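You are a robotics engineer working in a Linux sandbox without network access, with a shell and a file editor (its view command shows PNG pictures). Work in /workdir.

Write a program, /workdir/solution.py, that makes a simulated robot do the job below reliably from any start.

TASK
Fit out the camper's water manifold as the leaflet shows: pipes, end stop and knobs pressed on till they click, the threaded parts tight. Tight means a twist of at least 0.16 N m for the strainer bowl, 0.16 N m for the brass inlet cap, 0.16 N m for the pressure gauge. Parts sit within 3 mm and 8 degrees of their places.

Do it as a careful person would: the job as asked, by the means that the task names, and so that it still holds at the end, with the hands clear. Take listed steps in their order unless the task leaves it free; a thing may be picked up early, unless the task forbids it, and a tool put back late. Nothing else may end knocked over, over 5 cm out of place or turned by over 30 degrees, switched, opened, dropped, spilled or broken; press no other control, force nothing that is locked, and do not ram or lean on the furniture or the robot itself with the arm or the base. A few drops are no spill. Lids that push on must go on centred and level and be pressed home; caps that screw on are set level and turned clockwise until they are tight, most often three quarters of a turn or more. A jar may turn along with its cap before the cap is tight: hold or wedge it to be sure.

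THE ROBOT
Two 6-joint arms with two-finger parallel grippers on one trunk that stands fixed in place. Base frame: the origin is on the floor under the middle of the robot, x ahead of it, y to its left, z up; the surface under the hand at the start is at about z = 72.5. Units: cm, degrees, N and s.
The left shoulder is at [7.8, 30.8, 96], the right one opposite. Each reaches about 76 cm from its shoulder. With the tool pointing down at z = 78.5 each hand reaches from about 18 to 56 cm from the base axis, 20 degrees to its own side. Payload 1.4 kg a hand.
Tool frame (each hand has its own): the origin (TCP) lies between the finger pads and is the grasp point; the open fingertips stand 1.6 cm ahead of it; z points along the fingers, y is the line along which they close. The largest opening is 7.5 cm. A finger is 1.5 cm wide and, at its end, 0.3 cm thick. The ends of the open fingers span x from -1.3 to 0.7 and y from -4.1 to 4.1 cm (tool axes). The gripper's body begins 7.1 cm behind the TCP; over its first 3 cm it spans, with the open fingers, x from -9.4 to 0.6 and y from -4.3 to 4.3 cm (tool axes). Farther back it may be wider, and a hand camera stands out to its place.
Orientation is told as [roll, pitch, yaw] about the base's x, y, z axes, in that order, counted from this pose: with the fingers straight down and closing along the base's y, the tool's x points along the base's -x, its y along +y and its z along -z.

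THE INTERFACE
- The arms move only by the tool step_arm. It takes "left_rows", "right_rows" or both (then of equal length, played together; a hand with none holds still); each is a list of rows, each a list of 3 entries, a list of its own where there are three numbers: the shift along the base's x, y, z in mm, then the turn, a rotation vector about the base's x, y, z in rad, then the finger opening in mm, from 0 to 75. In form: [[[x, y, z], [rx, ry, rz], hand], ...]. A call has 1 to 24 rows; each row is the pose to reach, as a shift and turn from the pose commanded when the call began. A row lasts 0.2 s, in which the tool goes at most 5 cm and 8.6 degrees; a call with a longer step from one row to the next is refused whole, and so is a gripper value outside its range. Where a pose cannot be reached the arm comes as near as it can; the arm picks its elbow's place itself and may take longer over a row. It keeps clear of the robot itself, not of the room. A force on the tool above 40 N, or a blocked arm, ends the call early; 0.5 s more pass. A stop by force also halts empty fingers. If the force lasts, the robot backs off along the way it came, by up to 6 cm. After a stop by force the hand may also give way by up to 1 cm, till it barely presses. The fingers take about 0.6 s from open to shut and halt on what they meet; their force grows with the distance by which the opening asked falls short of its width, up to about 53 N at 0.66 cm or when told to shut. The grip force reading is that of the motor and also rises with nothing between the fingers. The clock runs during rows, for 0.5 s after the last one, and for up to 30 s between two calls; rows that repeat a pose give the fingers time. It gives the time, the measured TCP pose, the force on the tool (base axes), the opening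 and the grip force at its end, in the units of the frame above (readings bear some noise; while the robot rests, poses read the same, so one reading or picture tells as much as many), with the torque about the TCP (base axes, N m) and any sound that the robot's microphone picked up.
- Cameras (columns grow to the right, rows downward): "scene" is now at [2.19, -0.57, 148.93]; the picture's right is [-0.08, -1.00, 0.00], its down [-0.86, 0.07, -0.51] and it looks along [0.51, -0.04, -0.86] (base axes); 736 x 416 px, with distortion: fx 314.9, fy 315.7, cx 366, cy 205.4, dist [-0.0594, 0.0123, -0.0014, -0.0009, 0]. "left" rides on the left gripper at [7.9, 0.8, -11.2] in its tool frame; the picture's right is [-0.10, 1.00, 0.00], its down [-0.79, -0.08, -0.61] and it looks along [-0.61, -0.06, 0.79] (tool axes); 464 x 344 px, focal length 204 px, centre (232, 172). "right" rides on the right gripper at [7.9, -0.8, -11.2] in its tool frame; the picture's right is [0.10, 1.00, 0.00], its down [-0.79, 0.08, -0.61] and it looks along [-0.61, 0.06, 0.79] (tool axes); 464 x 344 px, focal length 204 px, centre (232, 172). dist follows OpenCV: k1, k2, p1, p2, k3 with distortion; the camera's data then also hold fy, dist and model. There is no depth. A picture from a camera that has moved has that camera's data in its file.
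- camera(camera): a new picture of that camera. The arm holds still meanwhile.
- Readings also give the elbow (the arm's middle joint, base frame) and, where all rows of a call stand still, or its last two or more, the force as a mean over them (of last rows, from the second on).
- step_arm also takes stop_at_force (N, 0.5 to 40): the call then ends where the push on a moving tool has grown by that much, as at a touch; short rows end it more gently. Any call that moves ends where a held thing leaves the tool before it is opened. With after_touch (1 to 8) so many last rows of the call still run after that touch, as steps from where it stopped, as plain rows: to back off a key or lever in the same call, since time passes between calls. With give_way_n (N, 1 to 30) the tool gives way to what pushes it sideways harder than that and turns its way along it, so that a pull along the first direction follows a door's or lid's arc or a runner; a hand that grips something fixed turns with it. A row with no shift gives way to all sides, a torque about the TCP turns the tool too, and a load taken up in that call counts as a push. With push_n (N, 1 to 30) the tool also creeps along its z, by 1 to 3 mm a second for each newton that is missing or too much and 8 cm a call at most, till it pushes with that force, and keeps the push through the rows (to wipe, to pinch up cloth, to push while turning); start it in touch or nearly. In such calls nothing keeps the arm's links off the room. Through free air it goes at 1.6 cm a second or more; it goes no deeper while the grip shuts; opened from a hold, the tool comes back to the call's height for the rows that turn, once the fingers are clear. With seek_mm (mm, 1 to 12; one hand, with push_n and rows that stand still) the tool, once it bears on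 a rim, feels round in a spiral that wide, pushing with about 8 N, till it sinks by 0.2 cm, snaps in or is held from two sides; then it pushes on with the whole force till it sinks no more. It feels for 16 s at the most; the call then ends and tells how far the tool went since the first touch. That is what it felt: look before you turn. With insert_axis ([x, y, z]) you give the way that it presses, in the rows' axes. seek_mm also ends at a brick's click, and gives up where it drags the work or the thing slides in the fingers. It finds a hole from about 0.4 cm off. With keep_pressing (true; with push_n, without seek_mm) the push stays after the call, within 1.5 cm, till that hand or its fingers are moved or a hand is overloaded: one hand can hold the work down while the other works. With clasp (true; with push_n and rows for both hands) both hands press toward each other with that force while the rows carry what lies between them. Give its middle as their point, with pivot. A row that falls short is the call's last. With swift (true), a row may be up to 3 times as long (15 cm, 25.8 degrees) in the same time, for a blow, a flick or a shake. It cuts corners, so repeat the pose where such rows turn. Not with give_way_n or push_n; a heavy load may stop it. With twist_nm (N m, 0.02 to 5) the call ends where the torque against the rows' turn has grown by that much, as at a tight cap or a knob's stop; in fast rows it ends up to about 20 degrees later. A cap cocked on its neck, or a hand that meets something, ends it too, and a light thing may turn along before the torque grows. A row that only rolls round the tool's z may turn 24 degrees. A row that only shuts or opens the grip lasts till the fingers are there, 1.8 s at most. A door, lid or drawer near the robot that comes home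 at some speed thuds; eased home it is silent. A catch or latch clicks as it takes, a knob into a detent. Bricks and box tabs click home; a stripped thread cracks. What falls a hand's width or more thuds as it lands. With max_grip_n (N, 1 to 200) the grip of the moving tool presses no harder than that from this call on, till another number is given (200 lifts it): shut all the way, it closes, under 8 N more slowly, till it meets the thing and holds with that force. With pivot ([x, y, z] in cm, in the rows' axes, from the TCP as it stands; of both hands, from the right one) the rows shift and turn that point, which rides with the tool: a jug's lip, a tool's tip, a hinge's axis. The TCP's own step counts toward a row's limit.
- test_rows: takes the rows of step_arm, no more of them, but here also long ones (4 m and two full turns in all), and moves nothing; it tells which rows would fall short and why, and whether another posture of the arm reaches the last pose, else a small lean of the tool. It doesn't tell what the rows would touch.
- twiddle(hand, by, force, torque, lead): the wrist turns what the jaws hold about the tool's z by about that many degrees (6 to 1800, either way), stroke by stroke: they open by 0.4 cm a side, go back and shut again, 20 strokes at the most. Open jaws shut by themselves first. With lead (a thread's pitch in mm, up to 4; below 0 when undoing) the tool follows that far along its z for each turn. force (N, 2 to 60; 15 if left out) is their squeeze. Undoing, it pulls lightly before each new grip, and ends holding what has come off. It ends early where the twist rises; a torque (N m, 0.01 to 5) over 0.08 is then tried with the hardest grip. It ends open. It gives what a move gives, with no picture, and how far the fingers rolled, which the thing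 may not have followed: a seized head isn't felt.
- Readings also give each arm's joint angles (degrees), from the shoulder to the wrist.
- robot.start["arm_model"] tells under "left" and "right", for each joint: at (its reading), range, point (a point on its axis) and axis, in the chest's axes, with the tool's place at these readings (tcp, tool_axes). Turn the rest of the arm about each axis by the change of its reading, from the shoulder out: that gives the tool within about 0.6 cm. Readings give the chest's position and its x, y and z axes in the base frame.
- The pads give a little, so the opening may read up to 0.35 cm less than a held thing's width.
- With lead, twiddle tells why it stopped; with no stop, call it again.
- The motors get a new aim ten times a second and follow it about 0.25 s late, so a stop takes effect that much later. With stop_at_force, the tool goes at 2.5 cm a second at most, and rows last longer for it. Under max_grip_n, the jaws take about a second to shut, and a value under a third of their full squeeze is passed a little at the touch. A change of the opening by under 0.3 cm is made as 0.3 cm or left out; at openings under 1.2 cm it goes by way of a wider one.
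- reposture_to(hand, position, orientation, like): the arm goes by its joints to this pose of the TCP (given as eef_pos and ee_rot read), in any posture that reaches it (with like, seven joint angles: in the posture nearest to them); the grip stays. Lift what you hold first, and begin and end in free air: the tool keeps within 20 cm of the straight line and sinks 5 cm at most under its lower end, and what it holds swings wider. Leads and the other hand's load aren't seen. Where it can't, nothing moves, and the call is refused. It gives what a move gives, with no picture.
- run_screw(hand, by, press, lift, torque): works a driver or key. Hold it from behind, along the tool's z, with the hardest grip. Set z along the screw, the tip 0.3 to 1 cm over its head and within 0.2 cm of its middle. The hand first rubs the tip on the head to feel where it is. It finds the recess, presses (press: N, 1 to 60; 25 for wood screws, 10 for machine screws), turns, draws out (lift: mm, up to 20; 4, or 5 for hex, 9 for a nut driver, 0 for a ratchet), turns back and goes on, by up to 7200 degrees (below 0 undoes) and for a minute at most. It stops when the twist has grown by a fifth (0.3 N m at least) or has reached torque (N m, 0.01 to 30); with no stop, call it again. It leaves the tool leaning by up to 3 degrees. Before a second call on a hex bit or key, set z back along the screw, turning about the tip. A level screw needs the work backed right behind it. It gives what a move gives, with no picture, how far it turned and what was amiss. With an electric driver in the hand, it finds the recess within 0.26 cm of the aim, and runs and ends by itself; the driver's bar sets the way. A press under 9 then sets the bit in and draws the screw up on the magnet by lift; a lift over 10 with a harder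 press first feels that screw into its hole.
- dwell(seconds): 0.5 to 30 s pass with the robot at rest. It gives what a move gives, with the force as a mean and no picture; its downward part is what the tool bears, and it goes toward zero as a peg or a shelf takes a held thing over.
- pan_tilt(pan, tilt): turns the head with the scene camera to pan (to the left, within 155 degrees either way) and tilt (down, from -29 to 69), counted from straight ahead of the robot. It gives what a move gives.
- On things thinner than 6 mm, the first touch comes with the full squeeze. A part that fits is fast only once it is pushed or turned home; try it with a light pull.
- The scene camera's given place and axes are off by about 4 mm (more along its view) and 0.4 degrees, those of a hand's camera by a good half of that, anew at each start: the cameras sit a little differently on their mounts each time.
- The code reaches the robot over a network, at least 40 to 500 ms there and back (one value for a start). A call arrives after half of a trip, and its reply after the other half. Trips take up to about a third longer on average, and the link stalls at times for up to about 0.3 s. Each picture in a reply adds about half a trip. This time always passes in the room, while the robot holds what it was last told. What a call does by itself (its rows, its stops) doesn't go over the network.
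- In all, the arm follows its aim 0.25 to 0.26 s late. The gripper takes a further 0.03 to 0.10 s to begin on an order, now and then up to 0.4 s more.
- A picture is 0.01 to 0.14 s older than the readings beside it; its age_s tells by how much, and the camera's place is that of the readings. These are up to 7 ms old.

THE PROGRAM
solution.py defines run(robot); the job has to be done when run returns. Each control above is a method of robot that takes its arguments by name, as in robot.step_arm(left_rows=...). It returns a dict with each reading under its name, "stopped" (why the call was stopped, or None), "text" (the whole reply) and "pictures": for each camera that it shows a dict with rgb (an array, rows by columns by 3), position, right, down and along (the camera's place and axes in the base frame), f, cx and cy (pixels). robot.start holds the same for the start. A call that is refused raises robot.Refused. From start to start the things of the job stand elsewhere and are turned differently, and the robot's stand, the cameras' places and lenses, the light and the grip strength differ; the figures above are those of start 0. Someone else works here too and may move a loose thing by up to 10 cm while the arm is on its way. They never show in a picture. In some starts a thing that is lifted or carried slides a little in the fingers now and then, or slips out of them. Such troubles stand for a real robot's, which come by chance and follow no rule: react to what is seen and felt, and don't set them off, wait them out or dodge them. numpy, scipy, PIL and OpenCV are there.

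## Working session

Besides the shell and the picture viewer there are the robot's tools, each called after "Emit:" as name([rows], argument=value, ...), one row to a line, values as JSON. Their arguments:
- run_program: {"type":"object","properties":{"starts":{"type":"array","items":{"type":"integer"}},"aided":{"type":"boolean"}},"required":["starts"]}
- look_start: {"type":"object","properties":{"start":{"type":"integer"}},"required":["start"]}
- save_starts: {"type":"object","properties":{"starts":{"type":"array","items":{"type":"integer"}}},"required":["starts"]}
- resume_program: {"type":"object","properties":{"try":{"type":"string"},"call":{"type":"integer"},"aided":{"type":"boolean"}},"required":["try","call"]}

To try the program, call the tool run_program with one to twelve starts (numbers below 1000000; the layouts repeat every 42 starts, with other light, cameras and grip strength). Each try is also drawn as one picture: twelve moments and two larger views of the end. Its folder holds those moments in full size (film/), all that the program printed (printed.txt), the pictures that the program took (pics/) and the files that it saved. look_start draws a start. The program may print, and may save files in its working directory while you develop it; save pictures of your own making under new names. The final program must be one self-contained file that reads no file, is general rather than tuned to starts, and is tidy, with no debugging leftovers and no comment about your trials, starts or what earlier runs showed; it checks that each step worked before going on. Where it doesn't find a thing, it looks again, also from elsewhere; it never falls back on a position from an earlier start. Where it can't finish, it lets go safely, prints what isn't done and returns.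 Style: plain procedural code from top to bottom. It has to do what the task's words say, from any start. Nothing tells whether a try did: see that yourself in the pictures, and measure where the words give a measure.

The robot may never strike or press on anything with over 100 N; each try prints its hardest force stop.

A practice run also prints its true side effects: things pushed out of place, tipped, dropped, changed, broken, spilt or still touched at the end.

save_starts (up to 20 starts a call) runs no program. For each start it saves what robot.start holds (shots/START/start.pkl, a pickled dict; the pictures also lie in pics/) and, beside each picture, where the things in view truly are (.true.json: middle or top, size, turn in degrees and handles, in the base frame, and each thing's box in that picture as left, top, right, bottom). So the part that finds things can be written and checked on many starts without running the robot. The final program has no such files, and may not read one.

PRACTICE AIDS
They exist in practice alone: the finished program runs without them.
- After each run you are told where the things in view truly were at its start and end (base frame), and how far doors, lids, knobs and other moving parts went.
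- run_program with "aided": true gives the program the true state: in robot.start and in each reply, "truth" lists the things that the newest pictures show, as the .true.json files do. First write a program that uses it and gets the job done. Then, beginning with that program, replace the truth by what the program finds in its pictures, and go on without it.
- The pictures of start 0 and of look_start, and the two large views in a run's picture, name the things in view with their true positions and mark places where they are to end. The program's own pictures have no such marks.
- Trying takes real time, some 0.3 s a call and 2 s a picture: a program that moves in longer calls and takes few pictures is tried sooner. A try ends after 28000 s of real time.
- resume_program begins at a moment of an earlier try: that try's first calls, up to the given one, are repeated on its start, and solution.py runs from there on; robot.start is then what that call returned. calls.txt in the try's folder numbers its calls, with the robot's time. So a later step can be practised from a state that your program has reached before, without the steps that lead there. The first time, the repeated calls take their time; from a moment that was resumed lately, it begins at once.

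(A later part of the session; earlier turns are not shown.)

```bash
cd /workdir && cat src/d_find.py src/e_move.py
```

```text
# ---------------------------------------------------------------- finding things by their colours and shapes

def likeness(image, colour, shading=0.45):
    """How much each pixel is like a colour, from 0 to 1, with much slack for shading."""
    tones, own = [np.log(np.maximum(values, 0) + 15.0) @ OPPONENT.T for values in (image, colour)]
    slack = [0.6, 0.045, 0.09] if colour == WOOD else np.hypot([shading, 0.05, 0.1], own * [0, 0.4, 0.4])
    return np.exp(-0.5 * (((tones - own) / slack) ** 2).sum(-1)).astype(np.float32)


def on_map(layer, places):
    """The values of one of the table's maps at a two-dimensional array of places."""
    return sample(layer.astype(np.float32), 2 * (places - MAP[0, 0])[..., 1::-1])


def bare(job, view, pixels, without=None):
    """Which of these pixels should show wood, as far as is known."""
    drums, blocks = surroundings(job, without)
    colour = cast(view, pixels.reshape(-1, 2), np.vstack([drums, view["load"]]), blocks + view["blocks"])[1]
    inside = (np.abs(pixels - view["centre"]) < view["centre"] - 2).all(-1)
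    return (colour == WOOD).all(1).reshape(inside.shape) & inside & (
        on_map(job["table"], on_level(view, pixels, TABLE)) > 0.5)


def balance(view, pixels):
    """Scales the picture's colours so that these pixels, most of them wood, have the colour of wood."""
    colours = sample(view["image"], pixels.reshape(-1, 1, 2))[:, 0] if len(pixels) else np.zeros((0, 3))
    colours = colours[colours[:, 0] > 1.25 * colours[:, 2]]
    if len(colours) > 20:
        view["image"] *= WOOD / np.median(colours, axis=0)


def best_placing(view, marks, xs, ys, yaws):
    """The place and turn on the table at which marks, each a picture and points, gather most, and their mean."""
    places = np.array([[x, y, TABLE] for x in xs for y in ys])
    scores = np.array([sum(sample(image, project(view, places[:, None] + points @ turn(UP * yaw).T)).mean(1)
                           for image, points in marks) for yaw in yaws]) / len(marks)
    which, where = np.unravel_index(scores.argmax(), scores.shape)
    return places[where], turn(UP * yaws[which]), scores.max()


def find_panel(job, view):
    """Finds the panel in a picture from the head, and corrects the camera's height and lean by it."""
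    origin, axes, _ = best_placing(view, ring_marks(view, np.zeros(3), np.eye(3), 2), np.arange(30, 80, 0.7),
                                   np.arange(-40, 40, 0.7), DEG * np.arange(-40, 41, 4))
    freedom = np.diag([2, 2, 0.5, 0.4 * DEG, 0.4 * DEG, 5 * DEG])
    rough = with_panel_moved(job, np.r_[origin - job["origin"], turn_vector(axes @ job["axes"].T)])
    amounts, _, share, _ = fit_panel(rough, view, freedom, (3, 2, 2, 1.5))
    motion = freedom @ amounts
    trace('panel', share, origin + motion[:3], (turn_vector(axes) + motion[3:]) / DEG)  # dev
    if share < 0.45:
        return False
    origin, axes = origin + LEVEL * motion[:3], turn(UP * motion[3:]) @ axes
    lean = turn(-LEVEL * motion[3:])
    view["at"], view["axes"] = origin + lean @ (view["at"] - origin - UP * motion[:3]), lean @ view["axes"]
    change = np.r_[origin - job["origin"], turn_vector(axes @ job["axes"].T)]
    if norm(change * [1, 1, 0, 0, 0, PLATE[1]]) > 0.5:
        move_panel(job, change)
        job["drift"] = 0.3
    return True


def find_table(view):
    """The map of the table top."""
    wood = sample(likeness(view["image"], WOOD), project(view, MAP)) > 0.4
    labels = ndimage.label(ndimage.binary_opening(wood, iterations=2))[0]
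    cells = np.argwhere(labels == 1 + np.bincount(labels.ravel())[1:].argmax())[:, ::-1].astype(np.int32)
    return cv2.fillConvexPoly(np.zeros(wood.shape, np.uint8), cv2.convexHull(cells), 1)


def find_leaflet(job, view):
    """The corners of the leaflet, whose white sheet begins along a line behind the panel."""
    paper, wood = [cv2.GaussianBlur(likeness(view["image"], colour), None, 0.8) for colour in (PAPER, WOOD)]
    line = np.linspace(LEAFLET[0], LEAFLET[1], 16)
    sides = np.vstack(np.linspace(LEAFLET[:2], LEAFLET[2:4], 12)[1:4])
    inward = np.vstack([np.tile([0.5, 0, 0], (16, 1)), sides * [0, -0.04, 0]])
    marks = [(paper, np.vstack([line, sides]) + inward), (wood, np.vstack([line, sides]) - inward)]
    origin, axes, score = best_placing(view, marks, job["origin"][0] + np.arange(10, 36, 0.5),
                                       job["origin"][1] + np.arange(-20, 20, 0.7), DEG * np.arange(-24, 25, 1.5))
    trace('leaflet', score, origin - job['origin'], turn_vector(axes)[2] / DEG)  # dev
    return origin + (LEAFLET * [1, 1.02, 1] - [0.2, 0, 0]) @ axes.T


def floor_under(job, spot):
    """The height of the level top under a spot: the parts board's or the table's."""
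    on_board = (np.abs((spot - job["board"][0]) @ job["board"][1]) < BOARD)[:2].all()
    return TABLE + BOARD[2] * on_board


def ways_to_rest(job, kind, view, pixel, floor):
    """Each way in which a part may rest with its middle on this pixel's ray: foot, axis and the top it is on."""
    for axis in resting_axes(KINDS[kind].tilts, 20):
        half, board = axis * length_of(kind) / 2, TABLE + BOARD[2]
        in_hole = on_level(view, pixel, board - HOLE + half[2]) - half
        if kind.endswith("pipe") and axis[2] > 0.9 and floor_under(job, in_hole) == board:
            yield in_hole, axis, board
        else:
            yield on_level(view, pixel, floor + extent(kind, -axis[2]) + half[2]) - half, axis, floor


def match_parts(job, view, pixel, kinds, without=None):
    """Slides drawings of resting parts over the picture round a pixel. Returns each one where it scores best."""
    distance = norm(on_level(view, pixel, TABLE + 1.5) - view["at"])
    close = dict(view, axes=swing(view["axes"][:, 2], rays(view, pixel)) @ view["axes"], f=5 * distance, centre=0)
    grid = np.moveaxis(np.mgrid[-32.0:33, -32:33][::-1], 0, -1)
    pixels = project(view, view["at"] + 30 * rays(close, grid))
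    image = cv2.GaussianBlur(sample(view["image"], pixels), None, 0.6)
    clear = np.float32(ndimage.binary_erosion(bare(job, view, pixels, without), border_value=1))
    wood = likeness(image, WOOD)
    floor = floor_under(job, middle_of(without) if without else on_level(view, pixel, TABLE + BOARD[2] + 0.5))
    found = []
    for kind in kinds:
        drums = part_drums(kind, 0 * UP, UP)
        paints = {tuple(paint) for paint in (*drums[:, 8:14].reshape(-1, 3), *BORE_SHADE * drums[drums[:, 7] > 0, 11:14])}
        fits = {paint: likeness(image, paint, 1.0 if without else 0.45) for paint in paints - {STEEL[3:]}}
        fits = {paint: clear * like / (like + 2 * wood + 0.03) for paint, like in fits.items()}
        odd = clear * np.clip(1 - 2.5 * wood, 0, 1) * (0.3 + 0.7 * np.max(list(fits.values()), axis=0))
        for foot, axis, level in ways_to_rest(job, kind, view, pixel, floor) if np.sum(odd > 0.75) > 30 else ():
            colour = cast(close, grid[11:-11, 11:-11].reshape(-1, 2), part_drums(kind, foot, axis),
                          [(np.array([[0, 0, 1, -level]]), WOOD)])[1].reshape(43, 43, 3)
            masks = {paint: np.float32((colour == paint).all(2)) for paint in fits}
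            whole = sum(masks.values())
            hits = sum(cv2.matchTemplate(fits[paint], mask, cv2.TM_CCORR) for paint, mask in masks.items())
            area = cv2.matchTemplate(0.2 + 0.8 * clear, sum(masks.values()), cv2.TM_CCORR)
            spill = cv2.matchTemplate(odd, cv2.dilate(whole, np.ones((9, 9))) - whole, cv2.TM_CCORR)
            _, score, _, shift = cv2.minMaxLoc(hits / (area + spill + 10))
            score -= (0.02 if without else 0.07) * (abs(axis[2] - np.cos(KINDS[kind].tilts[0] * DEG)) > 0.01)
            half = axis * length_of(kind) / 2
            foot = on_level(close, np.subtract(shift, 11), (foot + half)[2]) - half
            found.append({"kind": kind, "state": "loose", "foot": foot, "axis": axis, "score": score, "votes": []})
    return sorted(found, key=lambda part: -part["score"])


def odd_cells(job, view):
    """The map's cells where something unknown hides the wood."""
    pixels = project(view, MAP)
    wood = likeness(cv2.GaussianBlur(view["image"], None, 0.7), WOOD)
    return (sample(wood, pixels) < 0.25) & ndimage.binary_erosion(bare(job, view, pixels))


def missing_kinds(job):
    kinds = [seat[0] for step in STEPS for seat in step]
    for part in job["parts"]:
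        kinds.remove(part["kind"])
    return kinds


def find_parts(job, view):
    """Adds those of the missing parts that show in the picture, the best matches first."""
    nearby = np.abs(MAP[..., 1] - job["origin"][1]) < 53
    heap = cv2.GaussianBlur(np.float32(odd_cells(job, view) & nearby), None, 1.5)
    found = []
    while heap.max() > 0.35 and len(found) < 9000:
        spot = MAP[np.unravel_index(heap.argmax(), heap.shape)]
        heap[norm(MAP - spot) < 2.8] = 0
        found += match_parts(job, view, project(view, spot), set(missing_kinds(job)))
    FOUND[:] = found  # dev
    taken = []
    for part in sorted(found, key=lambda part: -part["score"]):
        if part["score"] > 0.33 and part["kind"] in missing_kinds(job):
            way = middle_of(part) - view["at"]
            if all(angle_between(way, other) * norm(way) > size for other, size in taken):
                taken.append((way, radius_of(part["kind"]) + 1))
                job["parts"].append(part)


def find_board(job, view):
    """The origin and axes of the parts board, whose wood is lighter and more yellow than the table's."""
    tones = np.log((np.maximum(view["image"], 0) + 15) / np.add(WOOD, 15)) @ OPPONENT.T
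    light = np.float32(np.clip(tones @ [2, 0, 4], 0, 1) * (likeness(view["image"], WOOD) > 0.05))
    rim = np.array([[x, y, 1] for x in np.linspace(-1, 1, 9) for y in np.linspace(-1, 1, 7) if 1 in (abs(x), abs(y))])
    origin, yaw = job["origin"], 0
    for spread, step in ((np.array([22, 50, 90 * DEG]), 1.3), (np.array([2, 2, 12 * DEG]), 0.2)):
        inward = np.array([1, 1, 0]) * max(step, 0.35)
        marks = [(light, rim * (BOARD - inward)), (1 - light, rim * (BOARD + inward))]
        ranges = [middle + np.arange(-half, half, size)
                  for middle, half, size in zip((*origin[:2], yaw), spread, (step, step, step / 8))]
        origin, axes, _ = best_placing(view, marks, *ranges)
        yaw = turn_vector(axes)[2]
    return origin, axes


def find_clutter(job, view):
    """Posts that stand for the larger unknown things on the table."""
    cells = ndimage.binary_opening(ndimage.binary_closing(odd_cells(job, view)), iterations=3)
    spots = np.unique(np.round(MAP[cells & (norm(MAP - job["origin"]) < 70)] / 4), axis=0) * 4
    return np.reshape([post(x, y, TABLE, TABLE + 8, 2.5, DARK) for x, y, _ in spots], (-1, 18))


def take_picture(job, camera):
    reply = job["robot"].camera(camera=camera)
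    trace_picture(job, camera, reply)  # dev
    return reply["pictures"][camera]


def look(job, arm):
    """A new picture from a hand, with the camera placed by the panel where that shows, and the colours balanced."""
    picture = take_picture(job, arm["hand"])
    anchored = locate_hand(job, arm, picture)
    view = hand_view(job, arm, picture)
    if not anchored and len(panel_edges(job, view)[0]) > 200:
        job["drift"] = 0.5 * arm["known"]
        anchored = locate_hand(job, arm, picture, roughly=True) and locate_hand(job, arm, picture)
        view = hand_view(job, arm, picture)
    pixels = np.moveaxis(np.mgrid[0:2:0.06, 0:2:0.06], 0, -1) * view["centre"]
    balance(view, pixels[bare(job, view, pixels)])
    return dict(view, anchored=anchored)


def sight_part(job, view, part):
    """Finds a loose part again in a hand's picture. Returns whether the looks so far leave no doubt how it rests.

    Its distance follows from the table's height and, in a flat view, from its seeming size.
    """
    ways = [part]
    for least in (0.2, 0.33):
        ways = match_parts(job, view, project(view, middle_of(ways[0])), [part["kind"]], part)
        if not ways or ways[0]["score"] < least:
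            raise Setback(f"the {part['kind']} is not where it was seen")
    line = unit(middle_of(ways[0]) - view["at"])
    depth = np.r_[line / max(-line[2], 0.3) * (0.1 if view["anchored"] else 0.2), 0, 0, 0]
    freedom = np.c_[np.diag([0.2, 0.2, 0.05, 0.02, 0.02, 0.2]), depth]
    ways = {tuple(way["axis"]): way for way in ways if way["score"] > ways[0]["score"] - 0.25}
    fits = {axis: fit_part(job, view, part, way["foot"], way["axis"], freedom, (6, 5, 3, 2))
            for axis, way in ways.items()}
    part["votes"].append({axis: ways[axis]["score"] + 0.03 * fit.worth for axis, fit in fits.items()})
    tally = {axis: sum(votes.get(axis, min(votes.values()) - 0.1) for votes in part["votes"][-4:]) for axis in fits}
    best = max(tally, key=tally.get)
    foot, axis, share, _ = fits[best]
    agreement = abs if len(KINDS[part["kind"]].shape) == 1 else float
    rivals = [votes for other, votes in tally.items() if agreement(axis @ other) < 0.8]
    tr(job, 'sight', part, foot, axis, ways[best]['score'], share, view['anchored'], 'margin', tally[best] - max(rivals, default=-9))  # dev
    if share < 0.25:
        raise Setback(f"what was taken for the {part['kind']} has another outline")
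    part.update(foot=LEVEL * foot + UP * ways[best]["foot"], axis=axis, seen=(foot, depth))
    return all(votes < tally[best] - 0.14 for votes in rivals)


# ---------------------------------------------------------------- moving

def hand_balls(hand, opening):
    """Balls (x, y, z, radius) in the tool's axes that stand for the hand: its camera and body, then the fingers."""
    balls = [[8.6, 0.8 * SIDE[hand], -12.1, 2.1], [4.5, 0, -12, 1.8], [-4.4, 0, -14, 4.5], [-4.4, 0, -22, 4.5]]
    balls += [[x, y, -9.2, 2.2] for x in (-1.6, -7.2) for y in (-3.5, 0, 3.5)]
    balls += [[-8.6, y, -5.8, 1.05] for y in (-3.3, -1.1, 1.1, 3.3)]
    for z, back, thickness, count in ((1.45, -0.15, 0.3, 2), (0.5, -1.1, 0.4, 3), (-0.7, -2.1, 0.62, 3),
                                      (-2.2, -3.2, 1.2, 3), (-4, -4.4, 1.9, 3), (-6, -6, 2.75, 3)):
        balls += [[x, sign * (opening + thickness) / 2, z, thickness / 2]
                  for x in np.linspace(back, 0.7 - thickness / 2, count) for sign in (-1, 1)]
    return np.array(balls)


def load_balls(kind, foot, axis):
    return np.array([[*(foot + along * axis), row[2]] for row in KINDS[kind].shape
                     for along in np.linspace(*row[:2], 7)[1::2]])


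def clearance(job, balls, tcps, axes, without=None):
    """For each tool pose and ball, how far it stays from all things, and from the table."""
    points = tcps[:, None] + balls[:, :3] @ axes.transpose(0, 2, 1)
    flat = points.reshape(-1, 3)
    drums, blocks = surroundings(job, without)
    drums = np.vstack([drums, job["clutter"]])
    gaps = np.full(len(flat), 99.0)
    for planes, _ in blocks + [block(box_corners(np.zeros(3), np.eye(3), STAND), DARK)]:
        gaps = np.minimum(gaps, (planes[:, :3] @ flat.T + planes[:, 3:]).max(0))
    for group in np.array_split(drums[drums[:, 1].argsort()], 8):
        ends, reach = group[:, :6].reshape(-1, 3), group[:, 6].max() + balls[:, 3].max() + 3
        near = ((flat > ends.min(0) - reach) & (flat < ends.max(0) + reach)).all(1)
        gaps[near] = np.minimum(gaps[near], drum_distances(flat[near], group).min(1))
    return gaps.reshape(-1, len(balls)) - balls[:, 3], points[..., 2] - TABLE - balls[:, 3]


def play(job, arm, path, **options):
    """Sends a path of motor readings in calls of 24 rows; stops at the first call that ends early."""
    hand, path = arm["hand"], np.vstack([arm["aim"], path])
    tcps, axes = forward(hand, path)
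    sizes = np.maximum(norm(np.diff(tcps, axis=0)) / 4.3, norm(turn_vector(axes[1:] @ axes[:-1].mT)) / 0.13)
    path = np.vstack([np.linspace(a, b, int(size) + 2)[1:] for a, b, size in zip(path, path[1:], sizes)])
    for batch in np.array_split(path, (len(path) + 23) // 24):
        aim, aim_axes = forward(hand, arm["aim"])
        rows = [[(10 * (tcp - aim)).tolist(), turn_vector(axes @ aim_axes.T).tolist(), 10 * arm["opening"]]
                for tcp, axes in zip(*forward(hand, batch))]
        job["reply"] = reply = job["robot"].step_arm(**{hand + "_rows": rows}, **options)
        arm["aim"], arm["parked"] = batch[-1], False
        job["clicks"] += any(sound in reply["text"].partition("heard")[2] for sound in ("snap", "click"))
        trace_move(arm, reply, options)  # dev
        if reply["stopped"]:
            arm["aim"], arm["aim known"] = joints_now(job, arm), False
            break
    return job["reply"]


def follow(job, arm, path):
    """Plays a path on which nothing should stop the arm."""
    stopped = play(job, arm, path)["stopped"]
    if stopped:
        raise Setback(f"the {arm['hand']} arm was stopped: {stopped}")


def way_to(arm, tcp, axes, step=1.5):
    """The straight path from the present aim to a true pose."""
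    start, start_axes = true_pose(arm, arm["aim"])
    spin = turn_vector(axes @ start_axes.T)
    bend = np.abs(joints_for(arm, tcp, axes) - arm["aim"]).max()
    shares = np.linspace(0, 1, int(max(norm(tcp - start) / step, bend / (3 * DEG))) + 2)[1:, None]
    return joints_for(arm, start + shares * (tcp - start), turn(shares * spin) @ start_axes)


def eased(hand, path, pace):
    """The path spaced anew, so that the arm speeds up and slows down gently, and goes slowly when stretched."""
    steps = np.maximum(norm(np.diff(forward(hand, path)[0], axis=0)) / 4, np.abs(np.diff(path, axis=0)).max(1) / 0.11)
    marks = np.r_[0, np.cumsum(steps * np.where(path[1:, 2] < -56 * DEG, 2.5, 1))]
    times = marks[-1] * np.sin(np.linspace(0, np.pi / 2, int(1.5 * marks[-1] / pace) + 3)[1:]) ** 2
    return np.array([np.interp(times, marks, joint) for joint in path.T]).T


def shaken(path, sizes):
    """The path with a small to and fro in every joint, which keeps the joints from sticking."""
    return np.vstack([path + np.outer((-1) ** np.arange(len(path)) * sizes, STICTION), path[-1]])


def settle(job, arm, tcp, axes, within=0.12, tries=2, free=False):
    """Moves to a true pose nearby and shakes the joints' friction out. Returns by how much the tool misses it.

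    A large miss is put down to the aim only in free air, since elsewhere the hand may rest on something.
    """
    for count in range(tries):
        way = way_to(arm, tcp, axes)
        follow(job, arm, np.vstack([way, shaken([way[-1]] * 17, np.linspace(2.6, 0.6, 17))]))
        miss = norm((pose_now(job, arm)[0] - tcp) * [1, 1, 0.5])
        trust = min(0.4, 0.1 / miss) if arm["aim known"] and not (free and count) else 1
        arm["aim"], arm["aim known"] = way[-1] + trust * (joints_now(job, arm) - way[-1]), True
        trace('  settle', 10 * (pose_now(job, arm)[0] - tcp), trust, way[-1][2] / DEG) if miss > .45 else 0  # dev
        if miss < within:
            break
    return miss


def travel(job, arm, tcp, axes, margin=2.5):
    """Takes the hand over all things in its way to the lowest free place at or above a pose, and returns that."""
    hand, arm["play"] = arm["hand"], np.zeros(15)
    balls = hand_balls(hand, arm["opening"] or job["reply"][hand + "_width"])
    if arm["held"]:
        balls = np.vstack([balls, load_balls(arm["held"]["kind"], *arm["held"]["in hand"])])
    ends = inverse(hand, *true_pose(arm, arm["aim"])), inverse(hand, tcp, axes)
    tcps, turns = forward(hand, np.linspace(*ends, int(np.abs(ends[1] - ends[0]).max() / (2 * DEG)) + 2))
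    at_ends = np.minimum(*clearance(job, balls, tcps[[0, -1]], turns[[0, -1]])).min(1)
    margins = np.clip(at_ends - 0.1 + 0.3 * norm(tcps[:, None] - tcps[[0, -1]]), 0.8, margin).min(1)
    for _ in range(50):
        low = np.minimum(*clearance(job, balls, tcps, turns)).min(1) < margins
        if not low.any():
            break
        tcps[:, 2] += 0.7 * ndimage.uniform_filter1d(ndimage.maximum_filter1d(low * 1.0, 9), 5)
    down = np.linspace(tcps[-1], tcp, 20)
    free = np.minimum(*clearance(job, balls, down, np.tile(axes, (20, 1, 1)))).min(1) > margins[-1] - 0.1
    down = down[:max(np.cumprod(free).sum(), 1)]
    path = [arm["aim"], way_to(arm, tcps[0], turns[0]), joints_for(arm, tcps, turns), joints_for(arm, down, axes)]
    follow(job, arm, eased(hand, np.vstack(path), 0.7 if arm["held"] else 1))
    return down[-1], axes


def go_over(job, arm, tcp, axes, margin=2.0):
    settle(job, arm, *travel(job, arm, tcp, axes, margin), 0.4, 3, free=True)


def park(job, arm):
    """Takes an arm out of the other's way and out of the head's view."""
    if not arm["parked"]:
        place = shoulder(arm["hand"]) + [8, 24 * SIDE[arm["hand"]], 2]
        travel(job, arm, place, tool_axes(bearing(arm["hand"], place), 0))
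        arm["parked"] = True


def set_fingers(job, arm, opening, force=200):
    arm["opening"] = float(np.clip(opening, 0, 7.5))
    return play(job, arm, [arm["aim"]] * 3, max_grip_n=force)[arm["hand"] + "_width"]
```

```bash
cd /workdir && cat src/f_plan.py src/h_run.py src/dev.py bx.sh o.sh
```

```text
# ---------------------------------------------------------------- choosing grips

def grips_of(kind):
    """Ways to hold a part, as rows of its foot and axis in the tool's axes, a cost and the width between the jaws.

    Those across the axis suit the seat. Those askew or from end to end only serve to move the part on the table.
    """
    rows, length, diameter = [], length_of(kind), 2 * radius_of(kind)
    for skew, step in ((0, 4), (-0.25, 12), (0.25, 12), (-0.5, 12), (0.5, 12)):
        for lean in DEG * np.arange(0, 360, step):
            axis = turn([0, lean, 0]) @ turn([skew, 0, 0]) @ -UP
            rows += [[*(pad - KINDS[kind].grip * axis), *axis, cost + 7 * abs(skew), diameter + abs(skew)]
                     for pad, cost in zip(PADS, np.array([0, 0.25, 0.9, 2.3]) * (1 + 2 * axis[0] ** 2))]
    for axis in unit(np.array([[x, y, z] for x in (-0.3, 0, 0.3) for y in (-1, 1) for z in (-0.3, 0, 0.3)])):
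        width = extent(kind, axis[1]) + extent(kind, -axis[1])
        rows += [[*(pad - length / 2 * axis), *axis, cost + 20 * (1 - abs(axis[1])), width]
                 for pad, cost in zip(PADS, (2, 2.3, 2.9)) if width < 5.8]
    return np.array(rows)


def opening_for(grips):
    return np.minimum(np.round(2 * grips[..., 7] + 3.2) / 2, 7.5)


def frame_on(axis, side):
    """Axes whose z is the given one, and whose y is as near to side as can be."""
    across = unit(np.cross(side + np.array([1e-5, 1e-4, 0]), axis))
    return np.stack([across, np.cross(axis, across), axis], -1)


def stances(job, arm, part, foot, axis, grips, step=4, slant=0.62):
    """The tool poses that hold a part at foot and axis, for each grip and each turn about that axis, with costs.

    The cost is infinite where the arm can't get there, the open hand meets something or the jaws slant too much.
    """
    spins = frame_on(axis, np.cross(UP, axis)) @ turn(np.outer(DEG * np.arange(0, 360, step), UP))
    axes = spins @ frame_on(grips[:, 3:6], np.eye(3)[1]).mT[:, None]
    tcps = foot - (axes @ grips[:, None, :3, None])[..., 0]
    costs, openings = np.full(tcps.shape[:2], np.inf), opening_for(grips)
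    which = (np.abs(axes[..., 2, 1]) < slant) & (axes[..., 2, 2] < -0.3)
    if which.any():
        q, lifted = [joints_for(arm, tcps[which] + height * UP, axes[which]) for height in (0, 3)]
        room = np.minimum(q - JOINT_LOW, JOINT_HIGH - q).min(1) / DEG
        spare = np.minimum(reach_to_spare(q), reach_to_spare(lifted))
        costs[which] = np.where((room > 6) & (spare > 0.45), np.maximum(2 - room / 10, 0) ** 2, np.inf)
        costs[which] += 0.7 * np.maximum(3 - spare, 0) ** 2 + q[:, 4:] ** 2 @ [0.6, 0.25] + 0.1 * norm(q - arm["aim"])
    costs += 12 * axes[..., 2, 1] ** 2 + 2.5 * (axes[..., 2, 0] + 0.1) ** 2
    for tcp, failed in job["failed"]:
        costs += 6 * np.exp(-(norm(tcps - tcp) / 4) ** 2 - 4 * ((axes - failed) ** 2).sum((-2, -1)))
    for opening in np.unique(openings):
        which = np.isfinite(costs) & (openings == opening)[:, None]
        if which.any():
            balls = hand_balls(arm["hand"], opening)
            gaps, heights = clearance(job, balls, tcps[which], axes[which], part)
            sight = np.c_[np.linspace(PADS[0], arm["lens"], 6)[1:5], np.zeros(4)]
            hidden = np.clip(1.2 - clearance(job, sight, tcps[which], axes[which], part)[0].min(1), 0, 1.5)
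            shut = heights + (np.abs(axes[..., 2, 1]) * (opening - grips[:, 7:]) / 2)[which][:, None]
            gap = np.minimum(gaps, np.where(balls[:, 3] < 1, 2 * shut, heights)).min(1)
            costs[which] += np.where(gap > 0.08, 5 * np.maximum(1.1 - gap, 0) ** 2, np.inf) + 2 * hidden ** 2
    return costs, tcps, axes


def seat_stances(job, arm, part, seat, grips):
    """The stances at a seat: an upright tool presses best, and a thread needs room for a first turn."""
    kind = KINDS[part["kind"]]
    costs, tcps, axes = stances(job, arm, part, seat_place(job, seat, kind.home), UP, grips)
    costs[np.abs(grips[:, 4]) > 0.2] = np.inf
    if kind.joint == "thread":
        costs = np.maximum(costs, np.roll(costs, 5, axis=1))
    return costs + (14 if kind.joint == "click" else 6) * (1 + axes[..., 2, 2]), tcps, axes


def best_stance(costs, tcps, axes):
    best = np.unravel_index(costs.argmin(), costs.shape)
    if np.isinf(costs[best]):
        raise Setback("the hand has no room or no reach with this grip")
    return costs[best], tcps[best], axes[best]


def resting_places(job, part):
    """Poses on free spots of the table in which a part can be set down: foot, axis and a cost."""
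    places = MAP[::2, ::2].reshape(-1, 3)
    free = clearance(job, np.array([[0, 0, 1.0, 4.0]]), places, np.tile(np.eye(3), (len(places), 1, 1)), part)[0][:, 0]
    free = np.minimum(free + 4, ndimage.distance_transform_edt(np.pad(job["table"], 1))[1:-1:2, 1:-1:2].ravel() / 2 - 2)
    worth = np.minimum(free, 7) - 0.04 * norm(places - [42, 0, TABLE]) - 9 * (places[:, 0] > job["origin"][0] + 3)
    kind, found = part["kind"], []
    tilts = [tilt for tilt in KINDS[kind].tilts if tilt < 180]
    for _ in range(8):
        best = np.where(free > radius_of(kind) + 2, worth, -99).argmax()
        if worth[best] > -5:
            worth[norm(places - places[best]) < 8] = -99
            for axis in resting_axes(tilts, 30):
                tippy = KINDS[kind].shape[0][2] < 0.8 if axis[2] > 0.9 else abs(axis[2]) < 0.1
                found.append((resting_foot(kind, places[best], axis), axis, 0.5 * max(7 - free[best], 0) + 3 * tippy))
    return found


def plan(job, parts, seat, aside=False):
    """Chooses a part, an arm and a grip, and where to set the part down if that grip won't take it to the seat."""
    arms, grips = list(job["arms"].values()), grips_of(seat[0])
    at_seat = np.array([seat_stances(job, arm, parts[0], seat, grips)[0].min(1) for arm in arms])
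    poses = [(part, part["foot"], part["axis"]) for part in parts]
    poses += [(part, foot + axis * length_of(seat[0]), -axis) for part, foot, axis in poses
              if len(KINDS[seat[0]].shape) == 1 and axis[2] < 0.5]
    at_rest = grips[:, 6] + [[stances(job, arm, *pose, grips)[0].min(1) for arm in arms] for pose in poses]
    choice = np.minimum(at_rest + at_seat, at_rest + at_seat.min() + REGRIP + 2).min((1, 2)).argmin()
    part, part["foot"], part["axis"] = poses[choice]
    at_rest, onward, places = at_rest[choice], (at_seat + (np.inf if aside else 0))[None], [None]
    if np.isfinite(at_rest.min()) and (at_rest + onward).min() > at_rest.min() + at_seat.min() + REGRIP + 1:
        places += resting_places(job, part)
        there = np.array([[stances(job, arm, part, foot, axis, grips, 15, 0.17)[0].min(1) + cost / 2 for arm in arms]
                          for foot, axis, cost in places[1:]]).reshape(-1, *at_seat.shape)
        by_table = there + np.inf
        for _ in range(4):
            in_hand = np.minimum(at_seat, by_table.min(0, initial=np.inf)) + grips[:, 6]
            by_table = there + REGRIP + (there + in_hand).min((1, 2), keepdims=True)
        onward = np.concatenate([onward, by_table])
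    total = at_rest + onward
    if np.isinf(total.min()):
        raise Setback(f"no grip takes the {seat[0]} from where it lies to its seat")
    place, hand, grip = np.unravel_index(total.argmin(), total.shape)
    trace('PLAN', seat, arms[hand]['hand'], 'phi', round(np.arctan2(-grips[grip, 3], -grips[grip, 5]) / DEG), 'y', grips[grip, 4], 'pad', grips[grip, 6], 'pick', at_rest[hand, grip], 'total', total.min(), 'from', part['foot'][:2], 'to', places[place] and places[place][:2])  # dev
    return part, arms[hand], grips[grip], places[place]


def plan_strokes(job, part, seat):
    """The arm and grip that can turn a seated part farthest in one stroke, and that stroke's tool axes."""
    grips = grips_of(part["kind"])
    grips, best = grips[(grips[:, 5] < -0.55) & (np.abs(grips[:, 4]) < 0.1)], (0, None, None, None)
    for arm in job["arms"].values():
        costs, _, axes = stances(job, arm, part, seat_place(job, seat, KINDS[part["kind"]].home), UP, grips)
        costs, axes = np.roll(costs, 45, axis=1), np.roll(axes, 45, axis=1)
        for count in range(5, 41, 2):
            worst = ndimage.maximum_filter1d(np.minimum(costs, 1e6), count, axis=1) + grips[:, 6:7]
            worth = count * np.exp(-0.13 * worst - 1.5 * (1 + grips[:, 5:6]) - 0.2 * arm["parked"])
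            grip, middle = np.unravel_index(worth.argmax(), worth.shape)
            if worth.max() > best[0]:
                stroke = axes[grip].take(middle + count // 2 - np.arange(count), axis=0, mode="wrap")
                best = worth.max(), arm, grips[grip], stroke
    if not best[0]:
        raise Setback(f"there is no room to turn the {part['kind']}")
    trace('STROKES', best[1]['hand'], 'phi', round(np.arctan2(-best[2][3], -best[2][5]) / DEG), 'pad', best[2][6], 'arc', 4 * len(best[3]) - 4, best[0])  # dev
    return best[1:]


# ---------------------------------------------------------------- the job

def free_hands(job):
    """Sets down what a hand still holds, or leaves it on its seat, and forgets what has slipped out."""
    for arm in job["arms"].values():
        part = arm["held"]
        if not part and pose_now(job, arm)[0][2] < TABLE + 10:
            rise(job, arm, 4)
        elif part and not still_holds(job, arm):
            arm["held"], arm["opening"] = None, 3.0
        elif part and "seat" in part:
            let_go(job, arm)
        elif part:
            part["grip"] = grip_now(arm)
            places = resting_places(job, part)
            costs = [stances(job, arm, part, foot, axis, part["grip"][None], 15, 0.17)[0].min() + cost
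                     for foot, axis, cost in places]
            set_down(job, arm, *places[np.argmin(costs)][:2])


def part_on(job, seat):
    return next((part for part in job["parts"] if part.get("seat") == seat), None)


def left_to_do(job):
    return [seat for step in STEPS for seat in step if not (part_on(job, seat) or {}).get("done")]


def clear_the_way(job):
    """Moves those parts into the open that would be out of reach behind the parts fitted before them."""
    fitted = []
    for step in [[seat for seat in step if not part_on(job, seat)] for step in STEPS]:
        for seat in {seat[0]: seat for seat in step}.values():
            for part in loose_parts(job, seat[0]) if fitted else ():
                now, later = [min(stances(state, arm, part, part["foot"], part["axis"], grips_of(seat[0]))[0].min()
                                  for arm in job["arms"].values())
                              for state in (job, dict(job, parts=job["parts"] + fitted))]
                if later > now + 3:
                    fetch(job, seat, aside=part)
        fitted += [{"kind": seat[0], "foot": seat_place(job, seat, KINDS[seat[0]].home), "axis": UP, "state": "seated"}
                   for seat in step]


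def fit_out(job, seat):
    if not part_on(job, seat):
        set_on(job, fetch(job, seat), seat)
    if KINDS[seat[0]].joint == "thread":
        screw_tight(job, part_on(job, seat))
    if seat in left_to_do(job):
        raise Setback(f"the {seat[0]} does not sit right")


def run(robot):
    job = {"robot": robot, "reply": robot.start, "arms": {hand: new_arm(robot.start, hand) for hand in SIDE},
           "origin": TABLE * UP, "axes": np.eye(3), "drift": 0, "parts": [], "clutter": NO_DRUMS, "clicks": 0,
           "trying": [], "failed": []}
    setbacks = []
    while left_to_do(job) and setbacks.count(left_to_do(job)[0]) < 6:
        try:
            free_hands(job)
            survey(job)
            for arm in job["arms"].values():
                if not arm["known"]:
                    job["drift"] = 0
                    calibrate(job, arm)
            clear_the_way(job)
            for seat in left_to_do(job):
                fit_out(job, seat)
                if ONLY and len(left_to_do(job)) <= 13 - ONLY: return  # dev
        except (Setback, robot.Refused) as setback:
            print(f"Looking things over again, since {setback}.")
            trace('SETBACK', setback)  # dev
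            job["failed"], job["trying"] = job["failed"] + job["trying"], []
            setbacks += left_to_do(job)[:1]
    try:
        free_hands(job)
        for arm in job["arms"].values():
            park(job, arm)
    except (Setback, robot.Refused) as setback:
        print(f"The hands are not clear, since {setback}.")
    for seat in left_to_do(job):
        print(f"Not done: the {seat[0]}.")


import pickle, copy, time
np.set_printoptions(precision=2,suppress=True,linewidth=200)
LOG=[];NCALL=[0];TRUTH=[[]]
def trace(*a):
    with open('out.txt','a') as f: print(f'[{NCALL[0]}]',*[round(float(x),2) if isinstance(x,(float,np.floating)) else x for x in a],file=f)
def trace_move(arm,r,options):
    NCALL[0]+=1;TRUTH[0]=r.get('truth',[])
    extra=[l for l in r['text'].split('\n') if not l.startswith(('left','right','chest','head','time','stops so far'))]
    h=arm['hand']
    with open('moves.pkl','ab') as f: pickle.dump(dict(n=NCALL[0],hand=h,aim=arm['aim'],opt=options,r={k:v for k,v in r.items()}),f)
    extra=[l.replace('; the commanded pose is now the measured one',' C=M') for l in extra]
    if extra or r['stopped'] or set(options)-{'max_grip_n','twist_nm'}: trace('   >>',options,extra,r[h+'_eef_pos'],'F',r[h+'_contact_force'],'M',r[h+'_moment'],'w',r[h+'_width'],r[h+'_grasp_force'])
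def trace_picture(job,cam,r):
    NCALL[0]+=1;TRUTH[0]=r.get('truth',[])
    with open('log.pkl','ab') as f: pickle.dump(dict(n=NCALL[0],cam=cam,pic=r['pictures'][cam],truth=r.get('truth'),job={k:v for k,v in job.items() if k!='robot'}),f)
def truth_near(p):
    T=[t for t in TRUTH[0] if t['size'][0]<5]
    return min(T,key=lambda t:np.linalg.norm(np.array(t['centre'])-p)) if T else None
def tr(job,tag,part,foot,axis,*more):
    c=foot+axis*length_of(part['kind'])/2;t=truth_near(c)
    trace(tag,part['kind'],'ax',(axis[:2]/DEG).round(1) if axis[2]>.9 else axis,*more,*(['| err',(10*(c-t['centre'])).round(1),'tilt',t['tilt'],t['foot_top_z'][0],'yaw',t['yaw']] if t else []))
SH=[0,0,25];FOUND=[];ONLY=0
cat src/a_head.py src/dev.py $(ls src/[b-z]_*.py) $1 > solution.py
f=$(ls -d runs/$1 runs/$1_* 2>/dev/null | head -1)/out.txt
sed -e 's/  */ /g' -e 's/\[ /[/g' -e 's/ \]/]/g' -e 's/array//g' -e 's/; the commanded pose.*//' -e 's/stopped in row/row/' -e 's/ (\(left\|right\) hand)//' -e 's/ yaw [-0-9.]*$//' $f | grep -v "lens 0.[7-9]\|lens 1\|leaflet 0\|panel 0.[7-9]\|CALIB\|SURVEY \[\]"
```

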